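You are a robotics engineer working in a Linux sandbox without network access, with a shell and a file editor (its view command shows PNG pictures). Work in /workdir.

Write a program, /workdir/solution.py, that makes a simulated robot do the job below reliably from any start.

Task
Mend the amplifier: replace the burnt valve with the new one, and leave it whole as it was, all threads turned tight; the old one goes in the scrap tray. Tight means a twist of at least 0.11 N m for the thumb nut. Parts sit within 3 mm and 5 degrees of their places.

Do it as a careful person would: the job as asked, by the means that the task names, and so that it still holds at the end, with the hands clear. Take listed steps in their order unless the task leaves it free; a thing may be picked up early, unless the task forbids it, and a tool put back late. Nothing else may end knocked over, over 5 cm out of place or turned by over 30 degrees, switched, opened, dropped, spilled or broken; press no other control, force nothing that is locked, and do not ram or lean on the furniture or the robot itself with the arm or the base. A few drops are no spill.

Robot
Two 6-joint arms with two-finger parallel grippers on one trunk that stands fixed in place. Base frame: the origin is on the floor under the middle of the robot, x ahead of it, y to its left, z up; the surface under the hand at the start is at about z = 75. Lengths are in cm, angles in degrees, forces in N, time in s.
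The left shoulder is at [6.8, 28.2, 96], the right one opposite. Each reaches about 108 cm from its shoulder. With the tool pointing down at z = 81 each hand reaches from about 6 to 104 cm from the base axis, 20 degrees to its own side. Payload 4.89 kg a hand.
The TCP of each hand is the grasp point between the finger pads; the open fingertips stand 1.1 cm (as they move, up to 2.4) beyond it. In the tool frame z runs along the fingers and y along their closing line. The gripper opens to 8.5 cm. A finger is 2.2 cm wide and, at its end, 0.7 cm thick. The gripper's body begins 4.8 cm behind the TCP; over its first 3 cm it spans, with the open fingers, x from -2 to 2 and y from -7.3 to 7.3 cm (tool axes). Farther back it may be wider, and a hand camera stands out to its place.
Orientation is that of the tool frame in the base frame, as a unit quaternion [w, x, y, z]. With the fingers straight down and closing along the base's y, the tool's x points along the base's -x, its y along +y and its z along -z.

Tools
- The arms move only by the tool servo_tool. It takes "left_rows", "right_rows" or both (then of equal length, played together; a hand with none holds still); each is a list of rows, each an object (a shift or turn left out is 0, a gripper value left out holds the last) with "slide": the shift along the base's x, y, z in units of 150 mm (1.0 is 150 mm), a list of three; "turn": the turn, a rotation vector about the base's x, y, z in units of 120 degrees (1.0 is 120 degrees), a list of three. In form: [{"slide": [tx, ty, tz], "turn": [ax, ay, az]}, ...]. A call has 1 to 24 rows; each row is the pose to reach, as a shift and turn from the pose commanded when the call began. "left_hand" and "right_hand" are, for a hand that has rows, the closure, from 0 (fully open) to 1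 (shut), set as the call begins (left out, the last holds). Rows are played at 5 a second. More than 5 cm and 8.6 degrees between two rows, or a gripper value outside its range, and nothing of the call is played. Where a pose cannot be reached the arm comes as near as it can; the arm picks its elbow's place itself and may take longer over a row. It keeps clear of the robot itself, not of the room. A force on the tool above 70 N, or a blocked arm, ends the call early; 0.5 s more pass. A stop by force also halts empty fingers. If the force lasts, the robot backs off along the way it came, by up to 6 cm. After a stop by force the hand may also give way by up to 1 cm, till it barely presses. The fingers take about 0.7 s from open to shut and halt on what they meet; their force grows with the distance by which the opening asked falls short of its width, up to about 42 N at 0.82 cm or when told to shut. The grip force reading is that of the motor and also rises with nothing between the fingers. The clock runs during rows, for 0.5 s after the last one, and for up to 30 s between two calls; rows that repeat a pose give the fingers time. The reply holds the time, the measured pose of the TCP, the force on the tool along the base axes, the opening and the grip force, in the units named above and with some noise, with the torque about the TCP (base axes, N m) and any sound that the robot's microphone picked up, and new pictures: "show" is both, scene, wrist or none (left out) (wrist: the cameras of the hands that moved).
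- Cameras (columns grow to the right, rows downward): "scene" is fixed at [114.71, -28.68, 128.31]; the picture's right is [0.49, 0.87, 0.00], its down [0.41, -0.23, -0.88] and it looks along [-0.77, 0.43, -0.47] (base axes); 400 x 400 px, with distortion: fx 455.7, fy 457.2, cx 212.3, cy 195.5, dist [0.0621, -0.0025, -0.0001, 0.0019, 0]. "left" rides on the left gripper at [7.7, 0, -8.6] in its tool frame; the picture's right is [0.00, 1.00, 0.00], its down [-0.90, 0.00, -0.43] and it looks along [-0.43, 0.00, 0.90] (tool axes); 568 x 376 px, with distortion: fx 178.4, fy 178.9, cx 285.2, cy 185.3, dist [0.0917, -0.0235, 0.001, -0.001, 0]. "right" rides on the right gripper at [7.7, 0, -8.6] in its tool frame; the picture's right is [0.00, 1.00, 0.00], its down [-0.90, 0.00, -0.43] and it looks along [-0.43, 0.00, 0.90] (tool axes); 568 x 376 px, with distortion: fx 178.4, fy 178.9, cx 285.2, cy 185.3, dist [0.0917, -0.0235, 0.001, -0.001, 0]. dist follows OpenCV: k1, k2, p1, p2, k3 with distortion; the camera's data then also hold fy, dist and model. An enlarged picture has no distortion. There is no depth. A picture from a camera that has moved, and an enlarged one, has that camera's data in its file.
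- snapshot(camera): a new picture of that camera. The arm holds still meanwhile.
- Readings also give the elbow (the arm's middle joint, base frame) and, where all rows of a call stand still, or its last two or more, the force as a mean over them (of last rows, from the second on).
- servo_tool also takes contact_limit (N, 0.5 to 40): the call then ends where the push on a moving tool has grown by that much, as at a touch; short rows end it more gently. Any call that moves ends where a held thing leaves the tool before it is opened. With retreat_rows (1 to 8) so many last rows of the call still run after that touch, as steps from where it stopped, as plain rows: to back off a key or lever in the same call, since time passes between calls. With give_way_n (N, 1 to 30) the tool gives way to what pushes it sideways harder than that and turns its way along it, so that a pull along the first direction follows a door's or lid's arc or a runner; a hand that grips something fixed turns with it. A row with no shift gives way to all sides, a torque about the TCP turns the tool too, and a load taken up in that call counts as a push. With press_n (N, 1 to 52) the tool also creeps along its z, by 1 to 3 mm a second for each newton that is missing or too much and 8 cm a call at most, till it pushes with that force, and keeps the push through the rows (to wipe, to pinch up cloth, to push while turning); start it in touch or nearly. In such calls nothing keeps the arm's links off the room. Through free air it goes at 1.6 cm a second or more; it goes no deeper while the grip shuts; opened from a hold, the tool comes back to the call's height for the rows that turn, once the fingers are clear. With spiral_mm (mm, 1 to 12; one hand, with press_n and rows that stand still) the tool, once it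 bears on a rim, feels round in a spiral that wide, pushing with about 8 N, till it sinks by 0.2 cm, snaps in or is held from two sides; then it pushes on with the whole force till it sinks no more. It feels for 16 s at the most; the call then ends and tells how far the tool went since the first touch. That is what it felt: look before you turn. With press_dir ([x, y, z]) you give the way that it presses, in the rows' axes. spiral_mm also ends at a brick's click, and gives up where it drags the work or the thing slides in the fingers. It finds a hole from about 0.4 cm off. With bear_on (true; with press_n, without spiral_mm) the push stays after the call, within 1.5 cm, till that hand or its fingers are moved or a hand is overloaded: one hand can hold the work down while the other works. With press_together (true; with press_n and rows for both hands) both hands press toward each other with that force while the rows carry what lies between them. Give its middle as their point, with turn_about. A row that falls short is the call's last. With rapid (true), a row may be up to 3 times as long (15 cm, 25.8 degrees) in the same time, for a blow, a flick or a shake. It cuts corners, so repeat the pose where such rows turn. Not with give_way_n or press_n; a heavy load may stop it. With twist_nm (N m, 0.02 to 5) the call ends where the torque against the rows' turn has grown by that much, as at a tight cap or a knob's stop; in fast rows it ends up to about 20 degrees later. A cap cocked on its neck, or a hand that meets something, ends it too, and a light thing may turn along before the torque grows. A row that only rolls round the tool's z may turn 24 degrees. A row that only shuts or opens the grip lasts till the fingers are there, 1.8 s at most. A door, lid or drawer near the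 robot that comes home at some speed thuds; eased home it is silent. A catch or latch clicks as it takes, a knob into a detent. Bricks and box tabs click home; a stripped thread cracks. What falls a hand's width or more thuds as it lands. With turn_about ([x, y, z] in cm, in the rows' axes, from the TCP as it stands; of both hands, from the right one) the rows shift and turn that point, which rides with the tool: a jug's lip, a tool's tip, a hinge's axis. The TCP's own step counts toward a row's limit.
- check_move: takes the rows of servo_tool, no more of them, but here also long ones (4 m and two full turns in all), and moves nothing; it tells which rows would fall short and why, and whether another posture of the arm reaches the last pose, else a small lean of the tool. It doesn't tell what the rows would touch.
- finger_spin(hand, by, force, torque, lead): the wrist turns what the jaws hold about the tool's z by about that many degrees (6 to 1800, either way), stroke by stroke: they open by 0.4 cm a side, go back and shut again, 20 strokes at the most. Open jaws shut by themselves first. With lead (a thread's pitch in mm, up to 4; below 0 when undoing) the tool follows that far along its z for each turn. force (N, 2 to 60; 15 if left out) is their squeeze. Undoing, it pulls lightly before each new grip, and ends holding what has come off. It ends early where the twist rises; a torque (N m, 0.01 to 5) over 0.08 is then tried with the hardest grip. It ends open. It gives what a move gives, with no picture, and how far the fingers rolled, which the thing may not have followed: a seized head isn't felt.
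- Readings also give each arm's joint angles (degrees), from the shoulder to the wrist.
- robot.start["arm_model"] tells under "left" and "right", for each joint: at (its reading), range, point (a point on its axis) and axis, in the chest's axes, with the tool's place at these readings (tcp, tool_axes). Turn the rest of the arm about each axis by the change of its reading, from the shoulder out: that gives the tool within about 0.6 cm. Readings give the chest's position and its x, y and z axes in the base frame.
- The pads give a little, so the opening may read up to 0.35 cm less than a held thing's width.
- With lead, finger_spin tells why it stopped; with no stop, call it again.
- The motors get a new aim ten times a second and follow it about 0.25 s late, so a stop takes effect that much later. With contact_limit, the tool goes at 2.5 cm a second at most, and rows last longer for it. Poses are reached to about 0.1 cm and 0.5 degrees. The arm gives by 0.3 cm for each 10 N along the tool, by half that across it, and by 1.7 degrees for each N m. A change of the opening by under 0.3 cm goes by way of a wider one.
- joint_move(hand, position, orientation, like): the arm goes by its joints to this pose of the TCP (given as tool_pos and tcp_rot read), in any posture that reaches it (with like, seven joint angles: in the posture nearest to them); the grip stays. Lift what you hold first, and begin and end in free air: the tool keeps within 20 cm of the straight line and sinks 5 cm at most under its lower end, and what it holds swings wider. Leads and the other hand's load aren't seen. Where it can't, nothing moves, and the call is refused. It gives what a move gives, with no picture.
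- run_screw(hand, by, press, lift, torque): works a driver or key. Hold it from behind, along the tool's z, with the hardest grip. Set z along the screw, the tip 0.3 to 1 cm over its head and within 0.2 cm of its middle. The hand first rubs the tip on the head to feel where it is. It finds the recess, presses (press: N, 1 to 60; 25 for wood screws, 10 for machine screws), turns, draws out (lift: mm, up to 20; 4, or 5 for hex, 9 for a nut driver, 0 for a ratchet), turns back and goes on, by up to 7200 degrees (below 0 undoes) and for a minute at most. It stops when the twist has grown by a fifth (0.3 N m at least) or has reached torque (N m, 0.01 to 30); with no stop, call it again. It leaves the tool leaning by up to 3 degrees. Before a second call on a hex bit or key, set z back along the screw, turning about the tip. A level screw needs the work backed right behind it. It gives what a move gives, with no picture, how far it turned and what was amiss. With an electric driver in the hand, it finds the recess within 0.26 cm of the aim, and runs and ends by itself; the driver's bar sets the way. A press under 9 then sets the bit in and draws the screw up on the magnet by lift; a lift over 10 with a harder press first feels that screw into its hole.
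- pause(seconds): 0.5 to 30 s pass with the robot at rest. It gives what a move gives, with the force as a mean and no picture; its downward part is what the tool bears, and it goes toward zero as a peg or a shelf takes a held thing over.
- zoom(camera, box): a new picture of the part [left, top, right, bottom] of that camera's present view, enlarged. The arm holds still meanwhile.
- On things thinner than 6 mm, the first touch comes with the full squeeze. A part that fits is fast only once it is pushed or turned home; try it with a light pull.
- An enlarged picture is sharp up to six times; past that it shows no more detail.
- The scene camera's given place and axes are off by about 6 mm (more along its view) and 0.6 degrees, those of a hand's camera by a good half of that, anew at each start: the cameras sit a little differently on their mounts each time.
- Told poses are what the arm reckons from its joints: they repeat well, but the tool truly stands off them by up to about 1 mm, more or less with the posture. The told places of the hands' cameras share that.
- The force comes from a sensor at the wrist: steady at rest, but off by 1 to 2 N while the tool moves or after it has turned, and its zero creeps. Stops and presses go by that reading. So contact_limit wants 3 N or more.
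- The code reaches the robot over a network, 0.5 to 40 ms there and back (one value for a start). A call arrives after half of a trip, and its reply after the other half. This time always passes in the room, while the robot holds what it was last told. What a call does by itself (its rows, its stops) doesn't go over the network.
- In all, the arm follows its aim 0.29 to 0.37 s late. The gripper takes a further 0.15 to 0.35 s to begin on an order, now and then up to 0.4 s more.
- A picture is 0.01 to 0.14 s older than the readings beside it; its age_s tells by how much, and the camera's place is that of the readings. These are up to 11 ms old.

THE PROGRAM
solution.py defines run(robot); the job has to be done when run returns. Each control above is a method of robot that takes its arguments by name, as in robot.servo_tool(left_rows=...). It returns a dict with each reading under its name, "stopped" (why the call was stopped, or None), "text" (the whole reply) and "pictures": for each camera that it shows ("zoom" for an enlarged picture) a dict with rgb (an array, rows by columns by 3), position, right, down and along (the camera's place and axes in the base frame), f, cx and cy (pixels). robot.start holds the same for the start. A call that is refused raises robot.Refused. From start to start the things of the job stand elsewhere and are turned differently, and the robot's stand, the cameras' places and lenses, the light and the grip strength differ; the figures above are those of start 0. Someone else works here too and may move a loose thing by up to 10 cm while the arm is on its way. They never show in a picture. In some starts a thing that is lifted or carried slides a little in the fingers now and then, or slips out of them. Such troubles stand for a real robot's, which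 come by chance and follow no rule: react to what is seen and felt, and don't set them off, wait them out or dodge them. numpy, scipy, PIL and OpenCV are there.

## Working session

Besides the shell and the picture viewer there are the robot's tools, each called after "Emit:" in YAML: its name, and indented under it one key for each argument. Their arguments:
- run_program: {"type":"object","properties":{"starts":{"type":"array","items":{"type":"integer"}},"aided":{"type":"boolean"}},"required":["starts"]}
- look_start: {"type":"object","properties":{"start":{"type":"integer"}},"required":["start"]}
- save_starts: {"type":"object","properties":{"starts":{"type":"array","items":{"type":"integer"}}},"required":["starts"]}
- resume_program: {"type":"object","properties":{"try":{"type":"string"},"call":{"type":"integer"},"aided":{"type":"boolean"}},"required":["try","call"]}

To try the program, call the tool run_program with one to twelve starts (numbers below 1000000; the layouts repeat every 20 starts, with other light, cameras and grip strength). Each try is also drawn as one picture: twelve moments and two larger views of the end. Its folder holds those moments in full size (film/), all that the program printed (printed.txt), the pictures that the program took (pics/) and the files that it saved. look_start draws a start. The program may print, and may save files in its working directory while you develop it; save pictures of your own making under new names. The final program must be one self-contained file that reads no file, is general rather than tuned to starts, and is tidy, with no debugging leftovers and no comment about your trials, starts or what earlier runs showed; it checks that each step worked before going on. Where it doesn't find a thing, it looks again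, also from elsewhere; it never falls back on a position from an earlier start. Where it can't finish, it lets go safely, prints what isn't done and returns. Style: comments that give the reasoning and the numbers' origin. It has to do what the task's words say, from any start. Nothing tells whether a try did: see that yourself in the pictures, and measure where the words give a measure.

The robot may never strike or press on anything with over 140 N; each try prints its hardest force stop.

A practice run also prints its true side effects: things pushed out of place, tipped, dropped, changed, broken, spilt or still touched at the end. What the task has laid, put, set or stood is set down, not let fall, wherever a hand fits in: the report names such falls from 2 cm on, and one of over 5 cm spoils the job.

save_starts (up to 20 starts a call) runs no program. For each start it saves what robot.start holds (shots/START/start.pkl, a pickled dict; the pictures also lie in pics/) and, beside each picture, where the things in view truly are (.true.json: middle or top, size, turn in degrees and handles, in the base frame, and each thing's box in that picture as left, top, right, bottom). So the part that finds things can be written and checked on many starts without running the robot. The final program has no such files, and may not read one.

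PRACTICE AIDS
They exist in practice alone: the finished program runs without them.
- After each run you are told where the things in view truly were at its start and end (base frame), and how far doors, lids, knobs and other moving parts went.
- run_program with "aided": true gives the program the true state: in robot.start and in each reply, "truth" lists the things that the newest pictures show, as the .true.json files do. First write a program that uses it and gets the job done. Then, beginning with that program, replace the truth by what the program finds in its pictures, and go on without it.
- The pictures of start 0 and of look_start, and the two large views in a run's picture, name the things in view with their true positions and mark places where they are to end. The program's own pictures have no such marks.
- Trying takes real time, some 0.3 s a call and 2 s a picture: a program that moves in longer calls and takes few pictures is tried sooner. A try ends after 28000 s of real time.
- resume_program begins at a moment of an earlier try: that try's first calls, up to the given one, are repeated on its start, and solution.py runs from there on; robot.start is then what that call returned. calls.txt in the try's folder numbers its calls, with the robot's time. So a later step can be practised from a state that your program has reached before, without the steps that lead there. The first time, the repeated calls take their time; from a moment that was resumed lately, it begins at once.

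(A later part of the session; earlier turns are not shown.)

```bash
cd /workdir; ls; ls dev runs view | head -100; cat dev/base.py dev/dbg.py dev/log.py dev/mont.py
```

```text
dev
pics
runs
shots
solution.py
start0
view
dev:
base.py
dbg.py
ex1.py
ex2.py
log.py
mont.py

runs:
002_start0
003_start0
004_start0
005_start0
006_start0
007_start0
008_start0
009_start0
010_start0
011_start0
012_start0
013_start0
013_start1
013_start10
013_start11
013_start2
013_start3
013_start4
013_start5
013_start6
013_start7
013_start8
013_start9

view:
all_left.png
all_right.png
all_scene.png
m.png
import math
import numpy as np
import cv2
from scipy.spatial.transform import Rotation as Rot

DOWN = np.array([[-1.0, 0, 0], [0, 1, 0], [0, 0, -1]])


def rz(deg):
    return Rot.from_euler('z', deg, degrees=True).as_matrix()


def ry(deg):
    return Rot.from_euler('y', deg, degrees=True).as_matrix()


def rx(deg):
    return Rot.from_euler('x', deg, degrees=True).as_matrix()


def qmat(q):
    return Rot.from_quat([q[1], q[2], q[3], q[0]]).as_matrix()


def matq(R):
    q = Rot.from_matrix(R).as_quat()
    return [float(q[3]), float(q[0]), float(q[1]), float(q[2])]


class Arm:
    def __init__(self, robot, side):
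        self.robot, self.side = robot, side
        self.take(robot.start)
        self.p, self.R = self.pos.copy(), self.rot.copy()

    def take(self, r):
        s = self.side
        self.last = r
        self.pos = np.array(r[s + '_tool_pos'], float)
        self.rot = qmat(r[s + '_tcp_rot'])
        self.force = np.array(r[s + '_wrist_force'], float)
        self.torque = np.array(r[s + '_ft_torque'], float)
        self.width = r[s + '_width']
        self.grip = r[s + '_gripper_force']
        return r

    def sync(self):
        self.p, self.R = self.pos.copy(), self.rot.copy()

    def rows(self, rows, hand=None, **kw):
        a = {self.side + '_rows': rows}
        if hand is not None:
            a[self.side + '_hand'] = hand
        return self.take(self.robot.servo_tool(**a, **kw))

    def move(self, p=None, R=None, hand=None, step=3.0, turn=8.0, hold=0, **kw):
        p = self.p if p is None else np.array(p, float)
        R = self.R if R is None else R
        while True:
            d = p - self.p
            w = Rot.from_matrix(R @ self.R.T).as_rotvec(degrees=True)
            n = max(1, math.ceil(np.linalg.norm(d) / step), math.ceil(np.linalg.norm(w) / turn))
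            m = min(n, 24 - hold)
            rows = [{'slide': (d * (i + 1) / n / 15).tolist(), 'turn': (w * (i + 1) / n / 120).tolist()} for i in range(m)]
            if m == n:
                rows += [rows[-1]] * hold
            r = self.rows(rows, hand, **kw)
            if r['stopped']:
                self.sync()
                return r
            self.p = self.p + d * m / n
            self.R = Rot.from_rotvec(w * m / n, degrees=True).as_matrix() @ self.R
            if m == n:
                return r


CAM = np.array([7.7, 0, -8.6])
ALONG = np.array([-0.431, 0, 0.902])


def project(pic, P):
    d = np.asarray(P, float) - pic['position']
    z = d @ pic['along']
    x, y = d @ pic['right'] / z, d @ pic['down'] / z
    if 'dist' in pic and pic['dist'] is not None:
        k1, k2, p1, p2, k3 = pic['dist']
        r2 = x * x + y * y
        g = 1 + k1 * r2 + k2 * r2 ** 2 + k3 * r2 ** 3
        x, y = x * g + 2 * p1 * x * y + p2 * (r2 + 2 * x * x), y * g + p1 * (r2 + 2 * y * y) + 2 * p2 * x * y
    return np.stack([pic['f'] * x + pic['cx'], pic.get('fy', pic['f']) * y + pic['cy']], -1)

def tr(r, name):
    return [t for t in r['truth'] if t['name'] == name]

def zoom_at(robot, cam, pic, P, half):
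    u, v = project(pic, P)
    H, W = pic['rgb'].shape[:2]
    hw = half * W / H
    u = min(max(u, hw), W - hw); v = min(max(v, half), H - half)
    box = [int(u - hw), int(v - half), int(u + hw), int(v + half)]
    return robot.zoom(camera=cam, box=box)

def say(tag, A):
    r = A.last
    extra = [l for l in r['text'].split('\n') if not l.startswith(('left_', 'right_', 'chest', 'clock', 'left joints', 'right joints'))]
    print(f"{tag}: t={r['clock']} pos={A.pos} F={A.force} T={A.torque} w={A.width} g={A.grip} {[e[:150] for e in extra]}")

def tell(r, *names):
    for t in r.get('truth', []):
        if t['name'] in names:
            print('    truth', t['name'], t.get('centre', t.get('top')), t.get('yaw'), t.get('tilt'), t.get('foot_top_z'))

import pickle, atexit


class Logged:
    """Development only: records every call and reply."""
    def __init__(self, robot):
        self._r = robot
        self.start = robot.start
        self.Refused = robot.Refused
        self._f = open('log.pkl', 'wb')
        self.tag = ''
        self._put('start', {}, robot.start)

    def _put(self, name, kw, r):
        d = dict(r)
        d['pictures'] = {c: {**p, 'rgb': cv2.imencode('.png', p['rgb'])[1]} for c, p in r.get('pictures', {}).items()}
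        pickle.dump((name, self.tag, kw, d), self._f)
        self._f.flush()

    def __getattr__(self, name):
        fn = getattr(self._r, name)
        def call(**kw):
            r = fn(**kw)
            self._put(name, kw, r)
            return r
        return call
import sys,glob,os
from PIL import Image, ImageDraw
def mont(files,out,n=3,scale=1.0):
    ims=[Image.open(f).convert('RGB') for f in files]
    w=int(max(i.width for i in ims)*scale);h=int(max(i.height for i in ims)*scale)
    im=Image.new('RGB',(w*n,h*((len(ims)+n-1)//n)))
    for k,i in enumerate(ims):
        i=i.resize((int(i.width*scale),int(i.height*scale)),Image.LANCZOS)
        ImageDraw.Draw(i).text((3,3),os.path.basename(files[k]),fill=(255,255,0))
        im.paste(i,((k%n)*w,(k//n)*h))
    im.save(out)
if __name__=='__main__':
    mont(sys.argv[4:],sys.argv[1],int(sys.argv[2]),float(sys.argv[3]))
```

```bash
cd /workdir; cat dev/ex2.py; ls runs/013_start0 runs/013_start0/pics; cat shots/0/pics/*scene*.true.json | head -120
```

```text
BASE = {'left': np.array([6, 42.]), 'right': np.array([6, -42.])}
def cl(w): return 1 - w / 8.5

def run(robot):
    robot = Logged(robot)
    L, R = Arm(robot, 'left'), Arm(robot, 'right')
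    lens = {s: robot.start['pictures'][s] for s in ('left', 'right')}
    known = {}
    def upd(r):
        for t in r.get('truth', []):
            if t['name'] != 'thumb nut':
                known[t['name']] = t
        return r
    def at(name):
        t = known[name]; return np.array(t.get('centre', t.get('top')))
    upd(robot.start)
    def peek(A, P, mag, tag):
        robot.tag = tag
        Rc = A.rot @ np.array([[0, -0.902, -0.431], [1, 0, 0], [0, -0.431, 0.902]])
        pic = dict(lens[A.side], position=A.pos + A.rot @ CAM, right=Rc[:, 0], down=Rc[:, 1], along=Rc[:, 2])
        r = upd(zoom_at(robot, A.side, pic, P, 188 / mag)); robot.tag = ''
        return r
    def snap(A, tag):
        robot.tag = tag; r = upd(robot.snapshot(camera=A.side)); robot.tag = ''
        return r
    def free(A, p, Rm=None, **kw):
        r = upd(A.move(p, Rm, **kw))
        if r['stopped']: say('STOP', A)
        if np.linalg.norm(A.pos - A.p) > 0.15:
            print('  resync', A.pos - A.p); A.sync()
            r = upd(A.move(p, Rm, **kw))
        return r
    def inhand(A, name, tag):
        ts = [t for t in A.last.get('truth', []) if t['name'] == name]
        if not ts: print('  inhand', tag, name, 'unseen', A.width); return
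        t = min(ts, key=lambda t: np.linalg.norm(np.array(t['centre']) - A.pos))
        print(f"  inhand {tag} {name} t={A.last['clock']} rel={np.round(np.array(t['centre']) - A.pos, 2)} tilt={t['tilt']} yaw={t['yaw']} w={A.width}")
    def roll(A, deg, dz=0.0, hand=None, wait=0, **kw):
        n = math.ceil(abs(deg) / 23.9)
        rows = [{}] * wait + [{'slide': [0, 0, dz * (i + 1) / n / 15], 'turn': [0, 0, deg * (i + 1) / n / 120]} for i in range(n)]
        r = A.rows(rows, hand, **kw)
        if r['stopped']: A.sync()
        else: A.p = A.p + [0, 0, dz]; A.R = rz(deg) @ A.R
        return r
    def spot(xy): return np.array([xy[0], xy[1], 0.0])
    def Z(z): return np.array([0, 0, z])
    c = spot(at('valve guard'))
    Q = rz(-90) @ DOWN
    free(R, [40, min(c[1] - 35, -25), 112])
    # overview
    free(L, c + [0, 14, 108], DOWN, hold=1); snap(L, 'over0')
    peek(L, c + [2, 17, 78], 1.7, 'over0z')
    free(L, c + [-6, 2, 104], DOWN, hold=1); snap(L, 'over1')
    # calibration
    for k, (d, Rm) in enumerate([([0, 0, 95], rx(20) @ DOWN), ([0, 0, 95], rx(-20) @ DOWN), ([0, 0, 94], rz(90) @ DOWN), ([0, 0, 94], DOWN), ([0, 0, 94], Q)]):
        free(L, c + d, Rm, hold=2); peek(L, c + Z(88), 2.5, f'cal{k}')
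    # new valve
    v = spot(at('new valve'))
    free(L, v + Z(98), Q, hold=1, hand=cl(5)); peek(L, v + Z(78), 3, 'valve98')
    v2 = spot(at('new valve')); print('valve moved', v2 - v); v = v2
    free(L, v + Z(92), Q, hold=1); peek(L, v + Z(78), 4, 'valve92')
    v2 = spot(at('new valve')); print('valve moved', v2 - v); v = v2
    free(L, v + Z(85), Q, hold=1); peek(L, v + Z(78), 4, 'valve85')
    v2 = spot(at('new valve')); print('valve moved', v2 - v); v = v2
    free(L, v + Z(85))
    free(L, v + Z(80.4)); upd(L.move(hand=cl(1.4))); say('shut', L); inhand(L, 'new valve', 'shut')
    peek(L, L.pos - Z(2), 4, 'valveheld0')
    free(L, v + Z(97)); inhand(L, 'new valve', 'up'); peek(L, L.pos - Z(2), 4, 'valveheld1')
    for k in range(6):
        free(L, c + [-5, 15 + 15 * (k % 2), 97]); inhand(L, 'new valve', 'carry'); say('carry', L)
        if L.width < 1.8: break
    snap(L, 'end')
    peek(L, L.pos - Z(2), 4, 'valveheld2')
    print(known['scrap'])
runs/013_start0:
calls.txt
film
film.png
log.pkl
pics
printed.txt
solution.py

runs/013_start0/pics:
000_left.json
000_left.png
000_right.json
000_right.png
000_scene.json
000_scene.png
003_left.json
003_left.png
004_zoom.json
004_zoom.png
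007_left.json
007_left.png
009_zoom.json
009_zoom.png
011_zoom.json
011_zoom.png
014_zoom.json
014_zoom.png
016_zoom.json
016_zoom.png
019_zoom.json
019_zoom.png
021_zoom.json
021_zoom.png
023_zoom.json
023_zoom.png
025_zoom.json
025_zoom.png
030_zoom.json
030_zoom.png
032_zoom.json
032_zoom.png
041_left.json
041_left.png
042_zoom.json
042_zoom.png
{"time_s": 0.0, "things": [{"name": "valve guard", "centre": [61.0, 13.0, 87.2], "size": [20.0, 4.4, 1.5], "yaw": -90.0, "tilt": 0, "foot_top_z": [86.5, 88.0], "box": [216, 200, 327, 247]}, {"name": "new valve", "centre": [58.7, 28.5, 77.8], "size": [2.1, 2.1, 5.7], "yaw": -166.0, "tilt": 0, "foot_top_z": [75.0, 80.7], "box": [321, 225, 334, 245]}, {"name": "power valve", "centre": [61.0, 17.4, 83.1], "size": [2.1, 2.1, 7.5], "yaw": -90.0, "tilt": 0, "foot_top_z": [79.3, 86.8], "box": [284, 225, 298, 252]}, {"name": "power valve", "centre": [61.0, 8.6, 83.1], "size": [2.1, 2.1, 7.5], "yaw": -90.0, "tilt": 0, "foot_top_z": [79.3, 86.8], "box": [244, 238, 257, 266]}, {"name": "screening can", "centre": [61.0, 13.0, 82.7], "size": [3.0, 3.0, 7.0], "yaw": -90.0, "tilt": 0, "foot_top_z": [79.2, 86.2], "box": [262, 222, 280, 263]}, {"name": "thumb nut", "centre": [61.0, 21.5, 88.7], "size": [2.2, 2.2, 1.5], "yaw": -90.0, "tilt": 0, "foot_top_z": [88.0, 89.5], "box": [306, 195, 319, 208]}, {"name": "thumb nut", "centre": [61.0, 4.5, 88.7], "size": [2.2, 2.2, 1.5], "yaw": -90.0, "tilt": 0, "foot_top_z": [88.0, 89.5], "box": [223, 219, 237, 234]}, {"name": "burnt valve", "centre": [61.0, 13.0, 82.2], "size": [2.1, 2.1, 5.7], "yaw": -90.0, "tilt": 0, "foot_top_z": [79.3, 85.0], "box": [264, 235, 278, 256]}, {"name": "scrap", "top": [65.0, -7.0, 75.4], "size": [10.4, 7.9], "yaw": -90.0}, {"name": "valve holder", "centre": [65.0, 30.0, 76.2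], "size": [4.8, 4.8, 2.5], "yaw": -90.0, "tilt": 0, "foot_top_z": [75.0, 77.5], "box": [341, 245, 369, 270]}, {"name": "scrap tray", "centre": [65.0, -7.0, 76.4], "size": [11.0, 8.5, 2.8], "yaw": -90.0, "tilt": 0, "foot_top_z": [75.0, 77.8], "box": [138, 292, 221, 360]}, {"name": "amplifier", "centre": [64.0, 13.0, 81.9], "size": [20.0, 12.5, 13.9], "yaw": -90.0, "tilt": 0, "foot_top_z": [75.0, 88.9], "box": [213, 220, 349, 327]}, {"name": "marker", "centre": [75.8, 34.9, 75.7], "size": [13.3, 1.7, 1.5], "yaw": -86.0, "tilt": 11, "foot_top_z": [74.8, 76.6], "box": [390, 275, 427, 301]}, {"name": "charger switch", "centre": [80.7, 28.6, 78.0], "handles": [[81.3, 28.6, 78.5]], "moves": "turns", "axis": [0.0, 1.0, 0.0], "pivot": [80.8, 28.6, 77.7], "now": -12.0, "shut_open": [-12.0, 12.0], "box": [414, 297, 427, 307]}, {"name": "drive", "centre": [81.8, 44.0, 80.8], "size": [7.0, 1.0, 10.0], "yaw": -90.0, "tilt": 0, "foot_top_z": [75.8, 85.8]}, {"name": "guitar pick", "centre": [76.9, -6.9, 75.1], "size": [2.4, 2.9, 0.1], "yaw": -90.0, "tilt": 0, "foot_top_z": [75.0, 75.1], "box": [211, 379, 229, 395]}]}
```

```bash
cd /workdir; python3 dev/mont.py view/m.png 3 1.0 runs/013_start0/pics/{003_left,004_zoom,007_left,009_zoom,011_zoom,014_zoom,016_zoom,019_zoom,021_zoom,023_zoom,025_zoom,030_zoom}.png
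```

```text
(no output)
```

View /workdir/view/m.png

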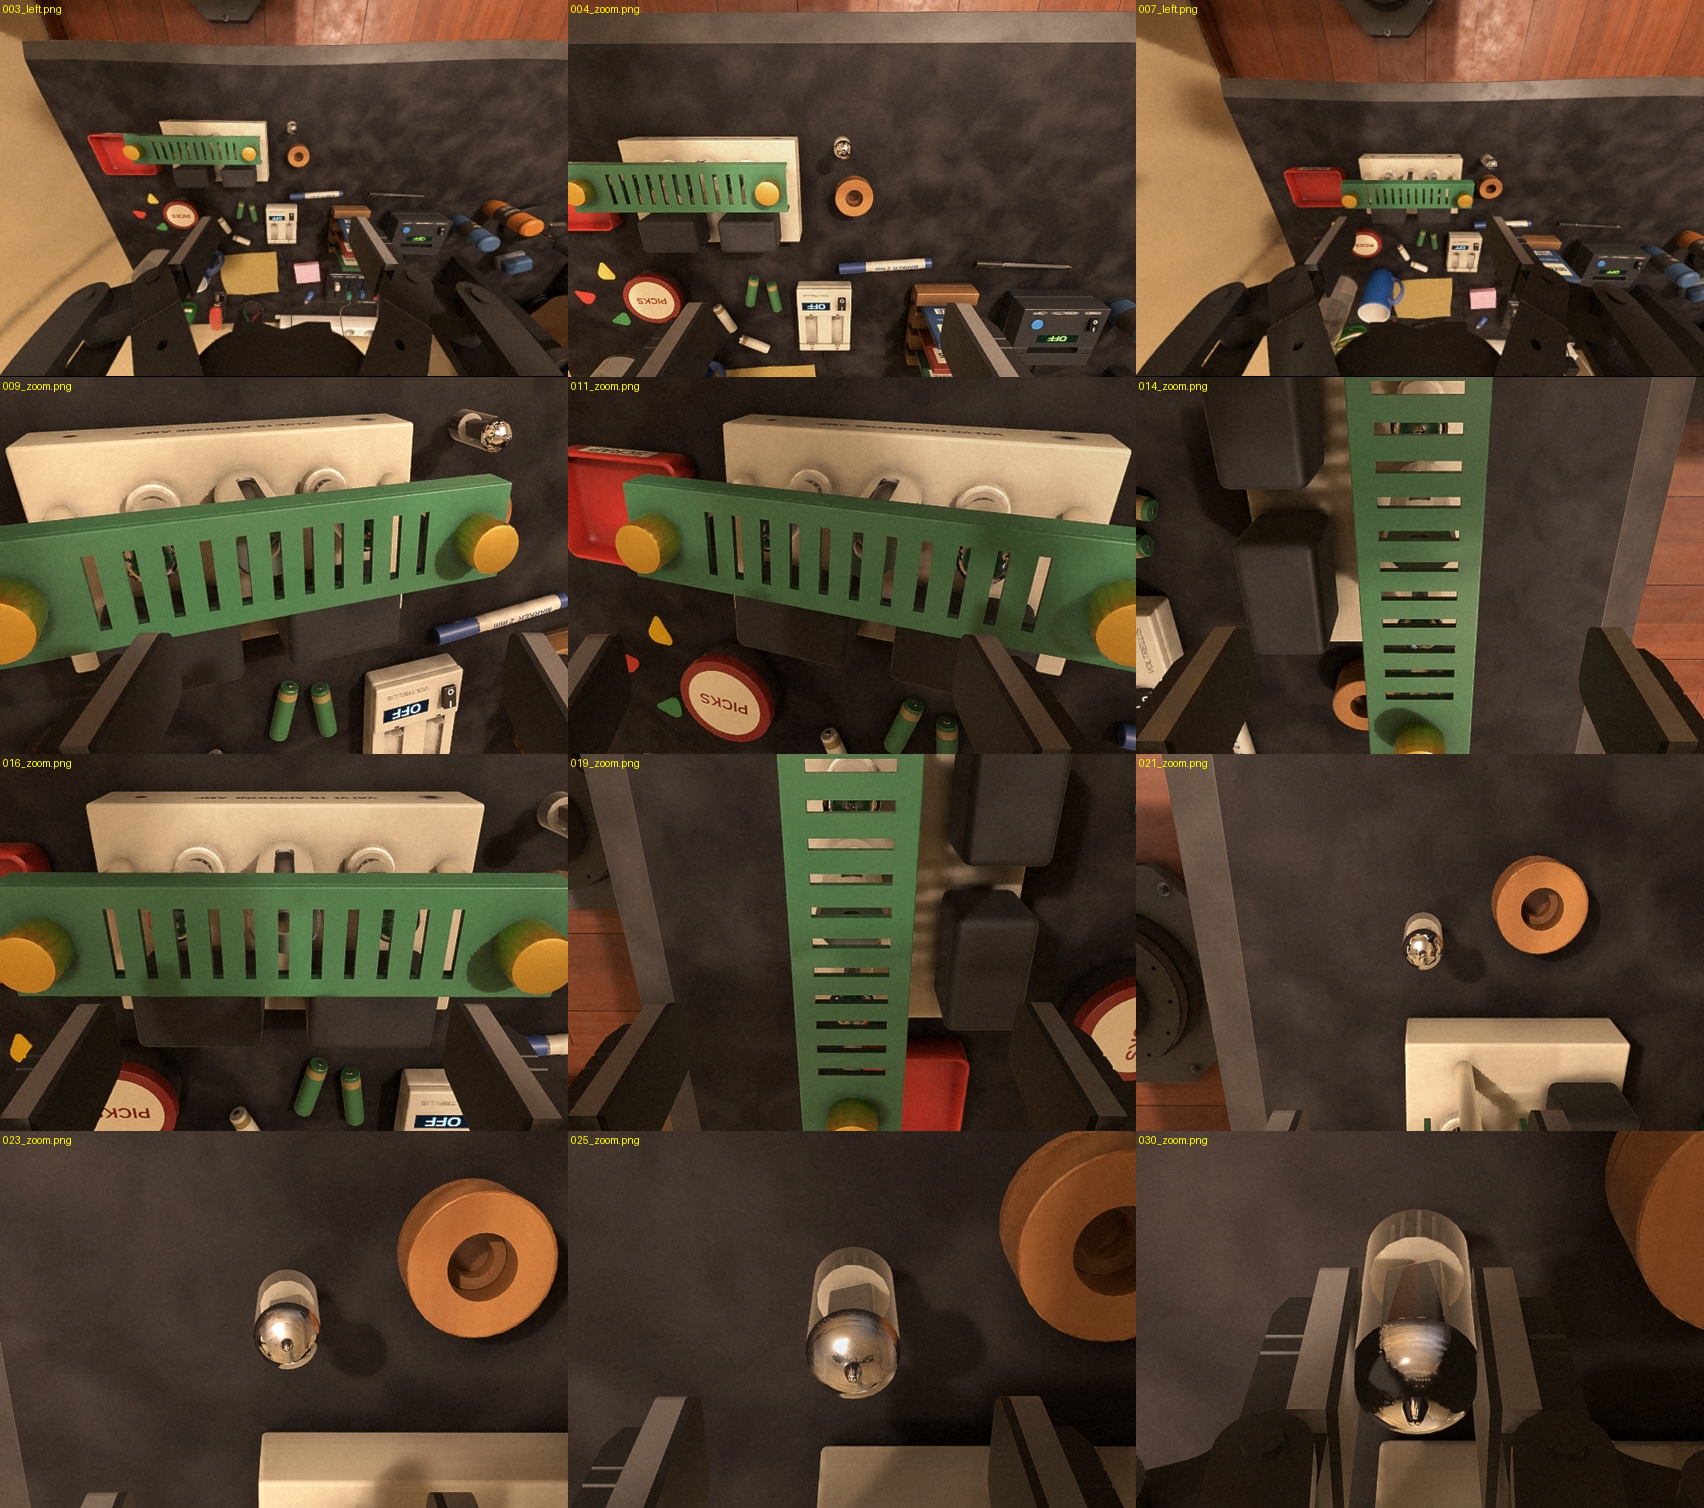

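View /workdir/view/all_scene.png

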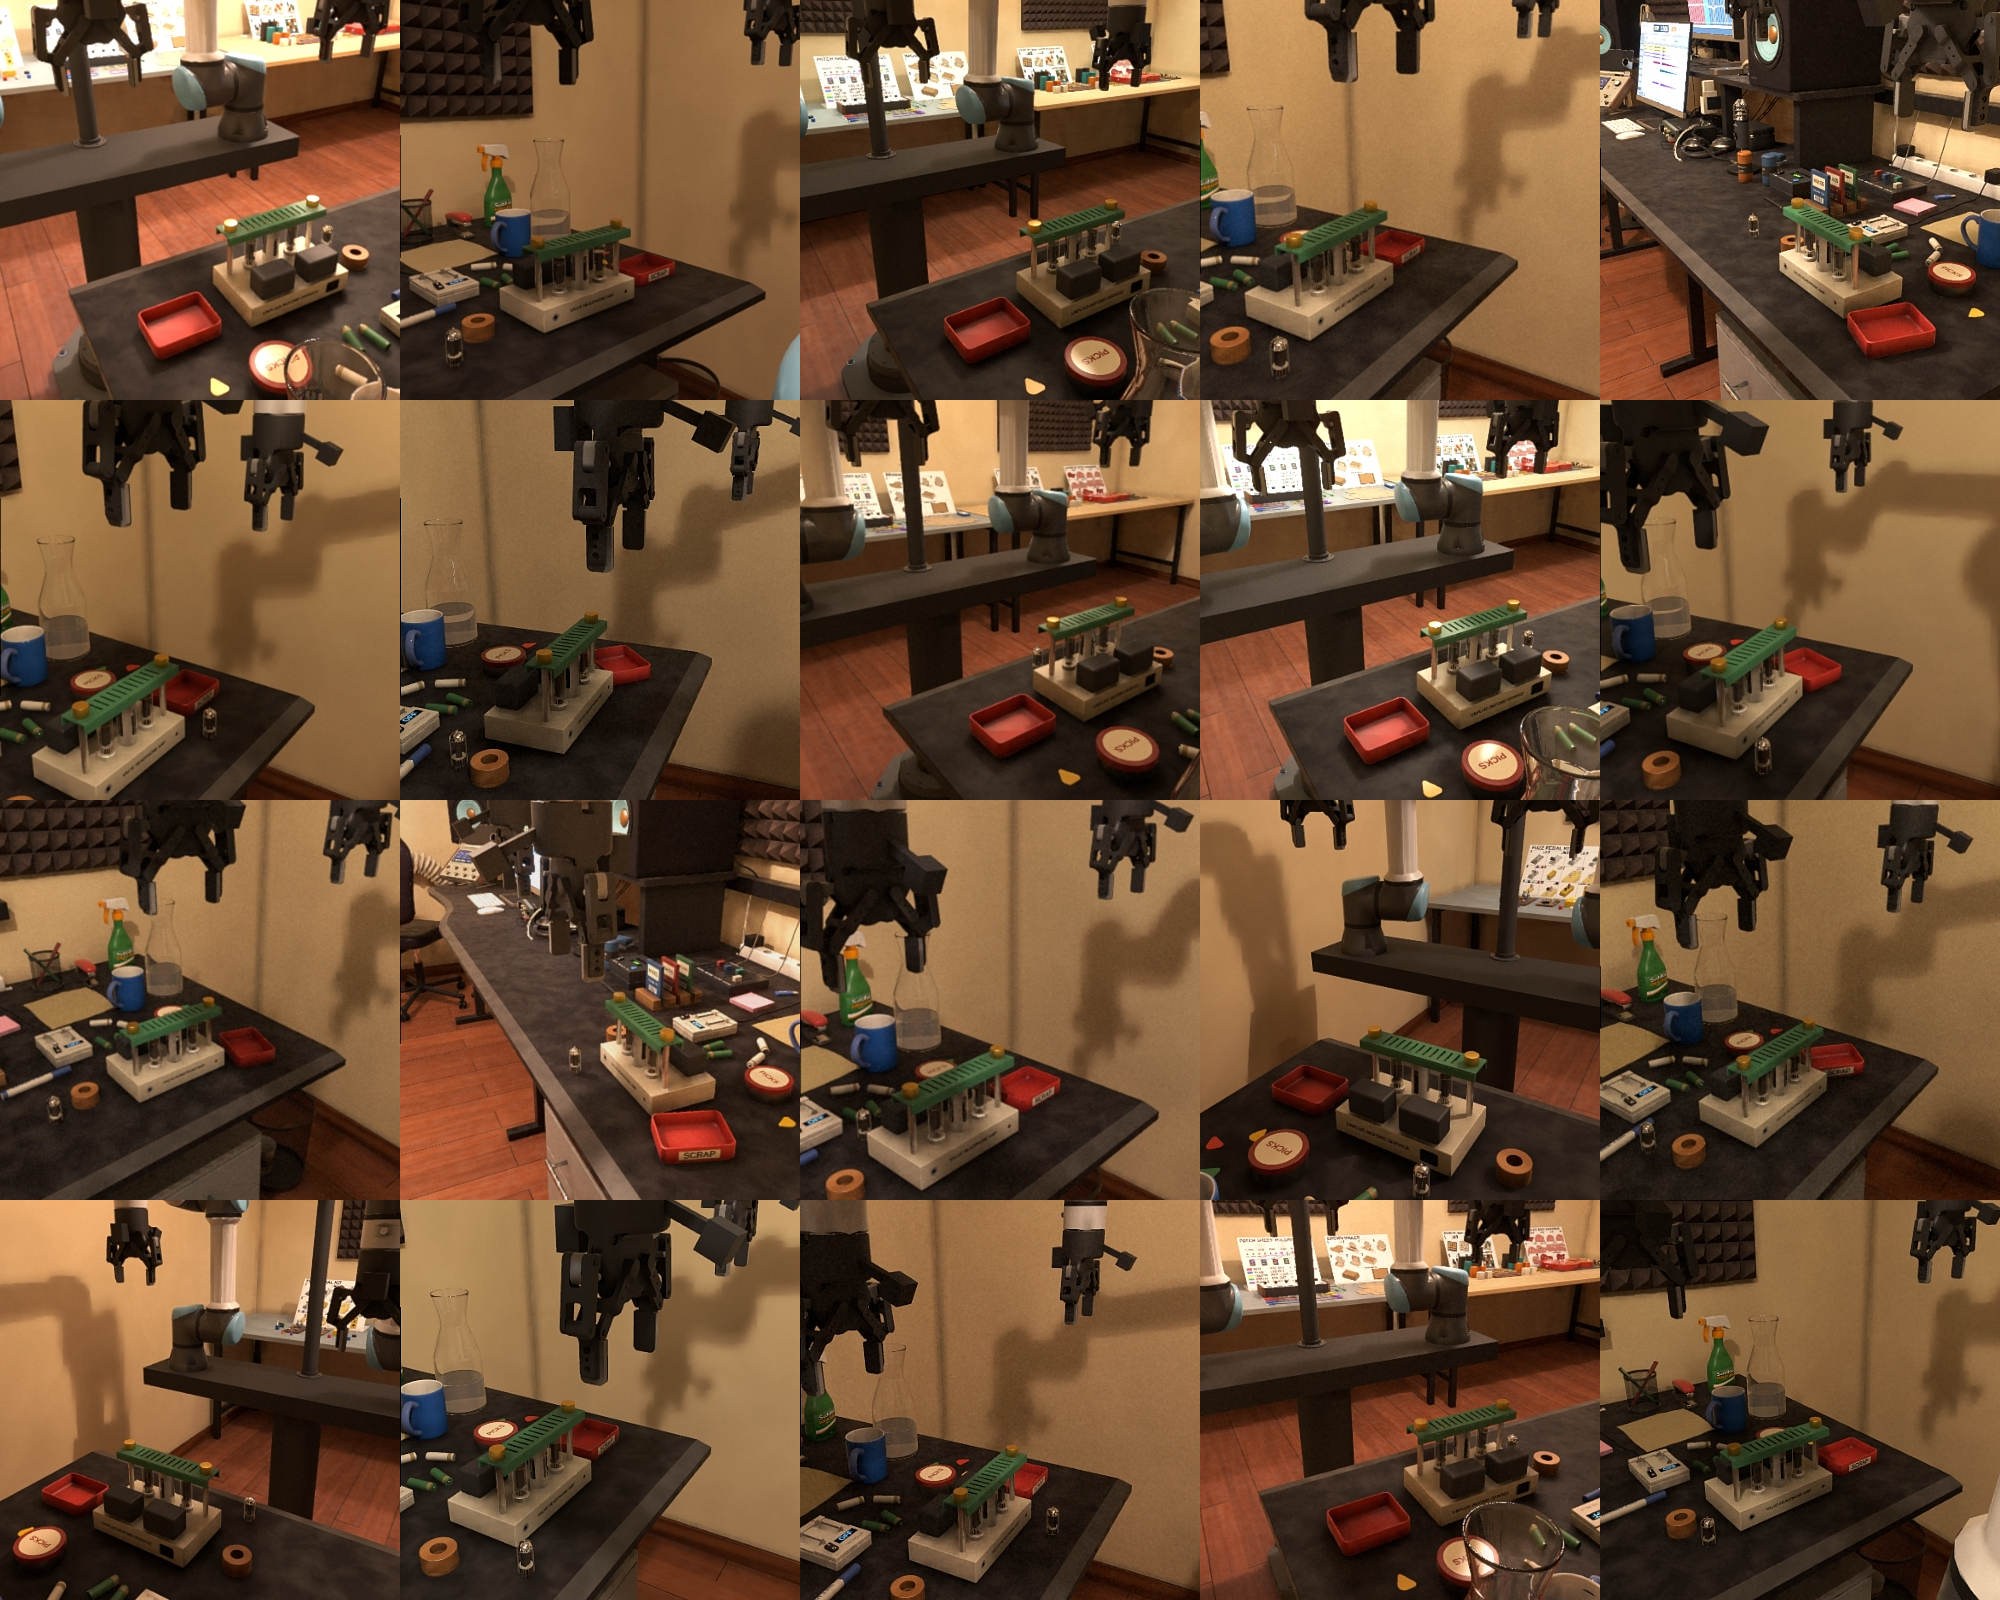

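```bash
cd /workdir; cat > dev/lay.py <<'E'
import json,glob,numpy as np
for s in range(20):
    T={}
    for f in glob.glob(f'shots/{s}/pics/*.true.json'):
        for t in json.load(open(f))['things']:
            T.setdefault(t['name'],t)
    c=np.array(T['valve guard']['centre'][:2]); v=np.array(T['new valve']['centre'][:2]); tr=np.array(T['scrap tray']['centre'][:2])
    L=np.array([6,42]);R=np.array([6,-42])
    d=lambda p:(round(float(np.linalg.norm(p-L))),round(float(np.linalg.norm(p-R))))
    print(s,c,'c',d(c),'nutL',d(c+[0,8.5]),'nutR',d(c-[0,8.5]),'valve',np.round(v-c,1),d(v),'tray',np.round(tr-c,1),T['scrap tray']['yaw'],d(tr))
E
python3 dev/lay.py; cat dev/ex1.py | head -150
```

```text
0 [61. 13.] c (62, 78) nutL (59, 84) nutR (67, 72) valve [-2.3 15.5] (54, 88) tray [  4. -20.] -90.0 (77, 69)
def run(robot):
    L, R = Arm(robot, 'left'), Arm(robot, 'right')
    def cl(w): return 1 - w / 8.5
    def roll(deg, dz=0.0, per=23.9, **kw):
        n = math.ceil(abs(deg) / per)
        rows = [{'slide': [0, 0, dz * (i + 1) / n / 15], 'turn': [0, 0, deg * (i + 1) / n / 120]} for i in range(n)]
        r = A.rows(rows, **kw)
        if r['stopped']:
            A.sync()
        else:
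            A.p = A.p + [0, 0, dz]; A.R = rz(deg) @ A.R
        return r
    def yaw(): return round(math.degrees(math.atan2(-A.rot[1, 0], -A.rot[0, 0])), 1)
    A = L
    A.move(hand=cl(3.3)); say('open', A); A.sync()
    roll(60); A.move(hand=1.0); say('shut', A)
    for k in range(14):
        roll(2); say(f'undo {yaw()}', A)
    A.move(hand=cl(3.3)); A.move(hand=1.0); say('shut', A)
    roll(-90, per=5, twist_nm=0.15); say(f'twist {yaw()}', A)
    for k in range(24):
        roll(-3); say(f'step {yaw()}', A)
    r = robot.snapshot(camera='scene'); tell(r, 'thumb nut', 'amplifier')Traceback (most recent call last):
  File "/workdir/dev/lay.py", line 7, in <module>
    c=np.array(T['valve guard']['centre'][:2]); v=np.array(T['new valve']['centre'][:2]); tr=np.array(T['scrap tray']['centre'][:2])
                                                                                                      ~^^^^^^^^^^^^^^
KeyError: 'scrap tray'
```

```bash
cd /workdir; cat > dev/lay.py <<'E'
import json,glob,numpy as np
for s in range(20):
    T={}
    for f in glob.glob(f'shots/{s}/pics/*.true.json'):
        for t in json.load(open(f))['things']:
            T.setdefault(t['name'],t)
    c=np.array(T['valve guard']['centre'][:2]); v=np.array(T['new valve']['centre'][:2]) if 'new valve' in T else c*np.nan
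    t=T.get('scrap tray',T.get('scrap'))
    tr=np.array(t.get('centre',t.get('top'))[:2]) if t else c*np.nan
    L=np.array([6,42]);R=np.array([6,-42])
    d=lambda p:(np.round(np.linalg.norm(p-L)).item(),np.round(np.linalg.norm(p-R)).item())
    print(s,c,'c',d(c),'nutL',d(c+[0,8.5]),'nutR',d(c-[0,8.5]),'valve',np.round(v-c,1),d(v),'tray',np.round(tr-c,1),t and t['yaw'],d(tr))
E
python3 dev/lay.py
```

```text
0 [61. 13.] c (62.0, 78.0) nutL (59.0, 84.0) nutR (67.0, 72.0) valve [-2.3 15.5] (54.0, 88.0) tray [  4. -20.] -90.0 (77.0, 69.0)
1 [66.  8.] c (69.0, 78.0) nutL (65.0, 84.0) nutR (74.0, 73.0) valve [-2. 24.] (59.0, 94.0) tray [  4. -20.] -90.0 (84.0, 71.0)
2 [76.  8.] c (78.0, 86.0) nutL (74.0, 91.0) nutR (82.0, 81.0) valve [-7. 18.] (65.0, 93.0) tray [  4. -20.] -90.0 (92.0, 80.0)
3 [71. 18.] c (69.0, 88.0) nutL (67.0, 94.0) nutR (73.0, 83.0) valve [-5.3 17.2] (60.0, 98.0) tray [  4. -20.] -90.0 (82.0, 80.0)
4 [61. 13.] c (62.0, 78.0) nutL (59.0, 84.0) nutR (67.0, 72.0) valve [ 0.5 27.4] (56.0, 99.0) tray [  0.  -17.2] 164.0 (72.0, 67.0)
5 [66. 13.] c (67.0, 81.0) nutL (63.0, 87.0) nutR (71.0, 76.0) valve [ -6.4 -12.4] (68.0, 68.0) tray [  4. -20.] -90.0 (81.0, 73.0)
6 [76. 18.] c (74.0, 92.0) nutL (72.0, 98.0) nutR (77.0, 87.0) valve [ 8.8 16.7] (79.0, 110.0) tray [ -1.1 -18.4] 135.0 (81.0, 80.0)
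7 [66. -2.] c (74.0, 72.0) nutL (70.0, 77.0) nutR (80.0, 68.0) valve [-7.6 -5.2] (72.0, 63.0) tray [  4. -20.] -90.0 (91.0, 67.0)
8 [61.  3.] c (67.0, 71.0) nutL (63.0, 77.0) nutR (73.0, 66.0) valve [-2.6 16.2] (57.0, 81.0) tray [  4. -20.] -90.0 (83.0, 64.0)
9 [66. -2.] c (74.0, 72.0) nutL (70.0, 77.0) nutR (80.0, 68.0) valve [-7.9 10.3] (62.0, 72.0) tray [ -0.1 -17.4] -22.0 (86.0, 64.0)
10 [71. 13.] c (71.0, 85.0) nutL (68.0, 91.0) nutR (75.0, 80.0) valve [ 1.2 23.6] (66.0, 103.0) tray [ -1.8 -17.3] -17.0 (78.0, 74.0)
11 [76. 13.] c (76.0, 89.0) nutL (73.0, 95.0) nutR (79.0, 84.0) valve [-9.1  8.3] (64.0, 88.0) tray [ -0.8 -18. ] -19.0 (84.0, 78.0)
12 [61.  3.] c (67.0, 71.0) nutL (63.0, 77.0) nutR (73.0, 66.0) valve [13.4  7.7] (75.0, 86.0) tray [  4. -20.] -90.0 (83.0, 64.0)
13 [66. 13.] c (67.0, 81.0) nutL (63.0, 87.0) nutR (71.0, 76.0) valve [14.   8.1] (77.0, 97.0) tray [  4. -20.] -90.0 (81.0, 73.0)
14 [66. 13.] c (67.0, 81.0) nutL (63.0, 87.0) nutR (71.0, 76.0) valve [ 9.9 19.8] (71.0, 102.0) tray [  0.9 -18.3] -130.0 (77.0, 71.0)
15 [81.  3.] c (85.0, 87.0) nutL (81.0, 92.0) nutR (89.0, 83.0) valve [-8.  13.4] (72.0, 89.0) tray [  4. -20.] -90.0 (99.0, 83.0)
16 [76.  3.] c (80.0, 83.0) nutL (76.0, 88.0) nutR (85.0, 79.0) valve [-7.5 13.2] (68.0, 85.0) tray [  4. -20.] -90.0 (95.0, 78.0)
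17 [61.  8.] c (65.0, 74.0) nutL (61.0, 80.0) nutR (70.0, 69.0) valve [-8.5 -7.3] (62.0, 63.0) tray [  4. -20.] -90.0 (80.0, 66.0)
18 [71.  3.] c (76.0, 79.0) nutL (72.0, 84.0) nutR (81.0, 75.0) valve [-1.8 13.4] (68.0, 86.0) tray [  4. -20.] -90.0 (91.0, 73.0)
19 [61. 13.] c (62.0, 78.0) nutL (59.0, 84.0) nutR (67.0, 72.0) valve [-3.  15.6] (54.0, 88.0) tray [  4. -20.] -90.0 (77.0, 69.0)
```

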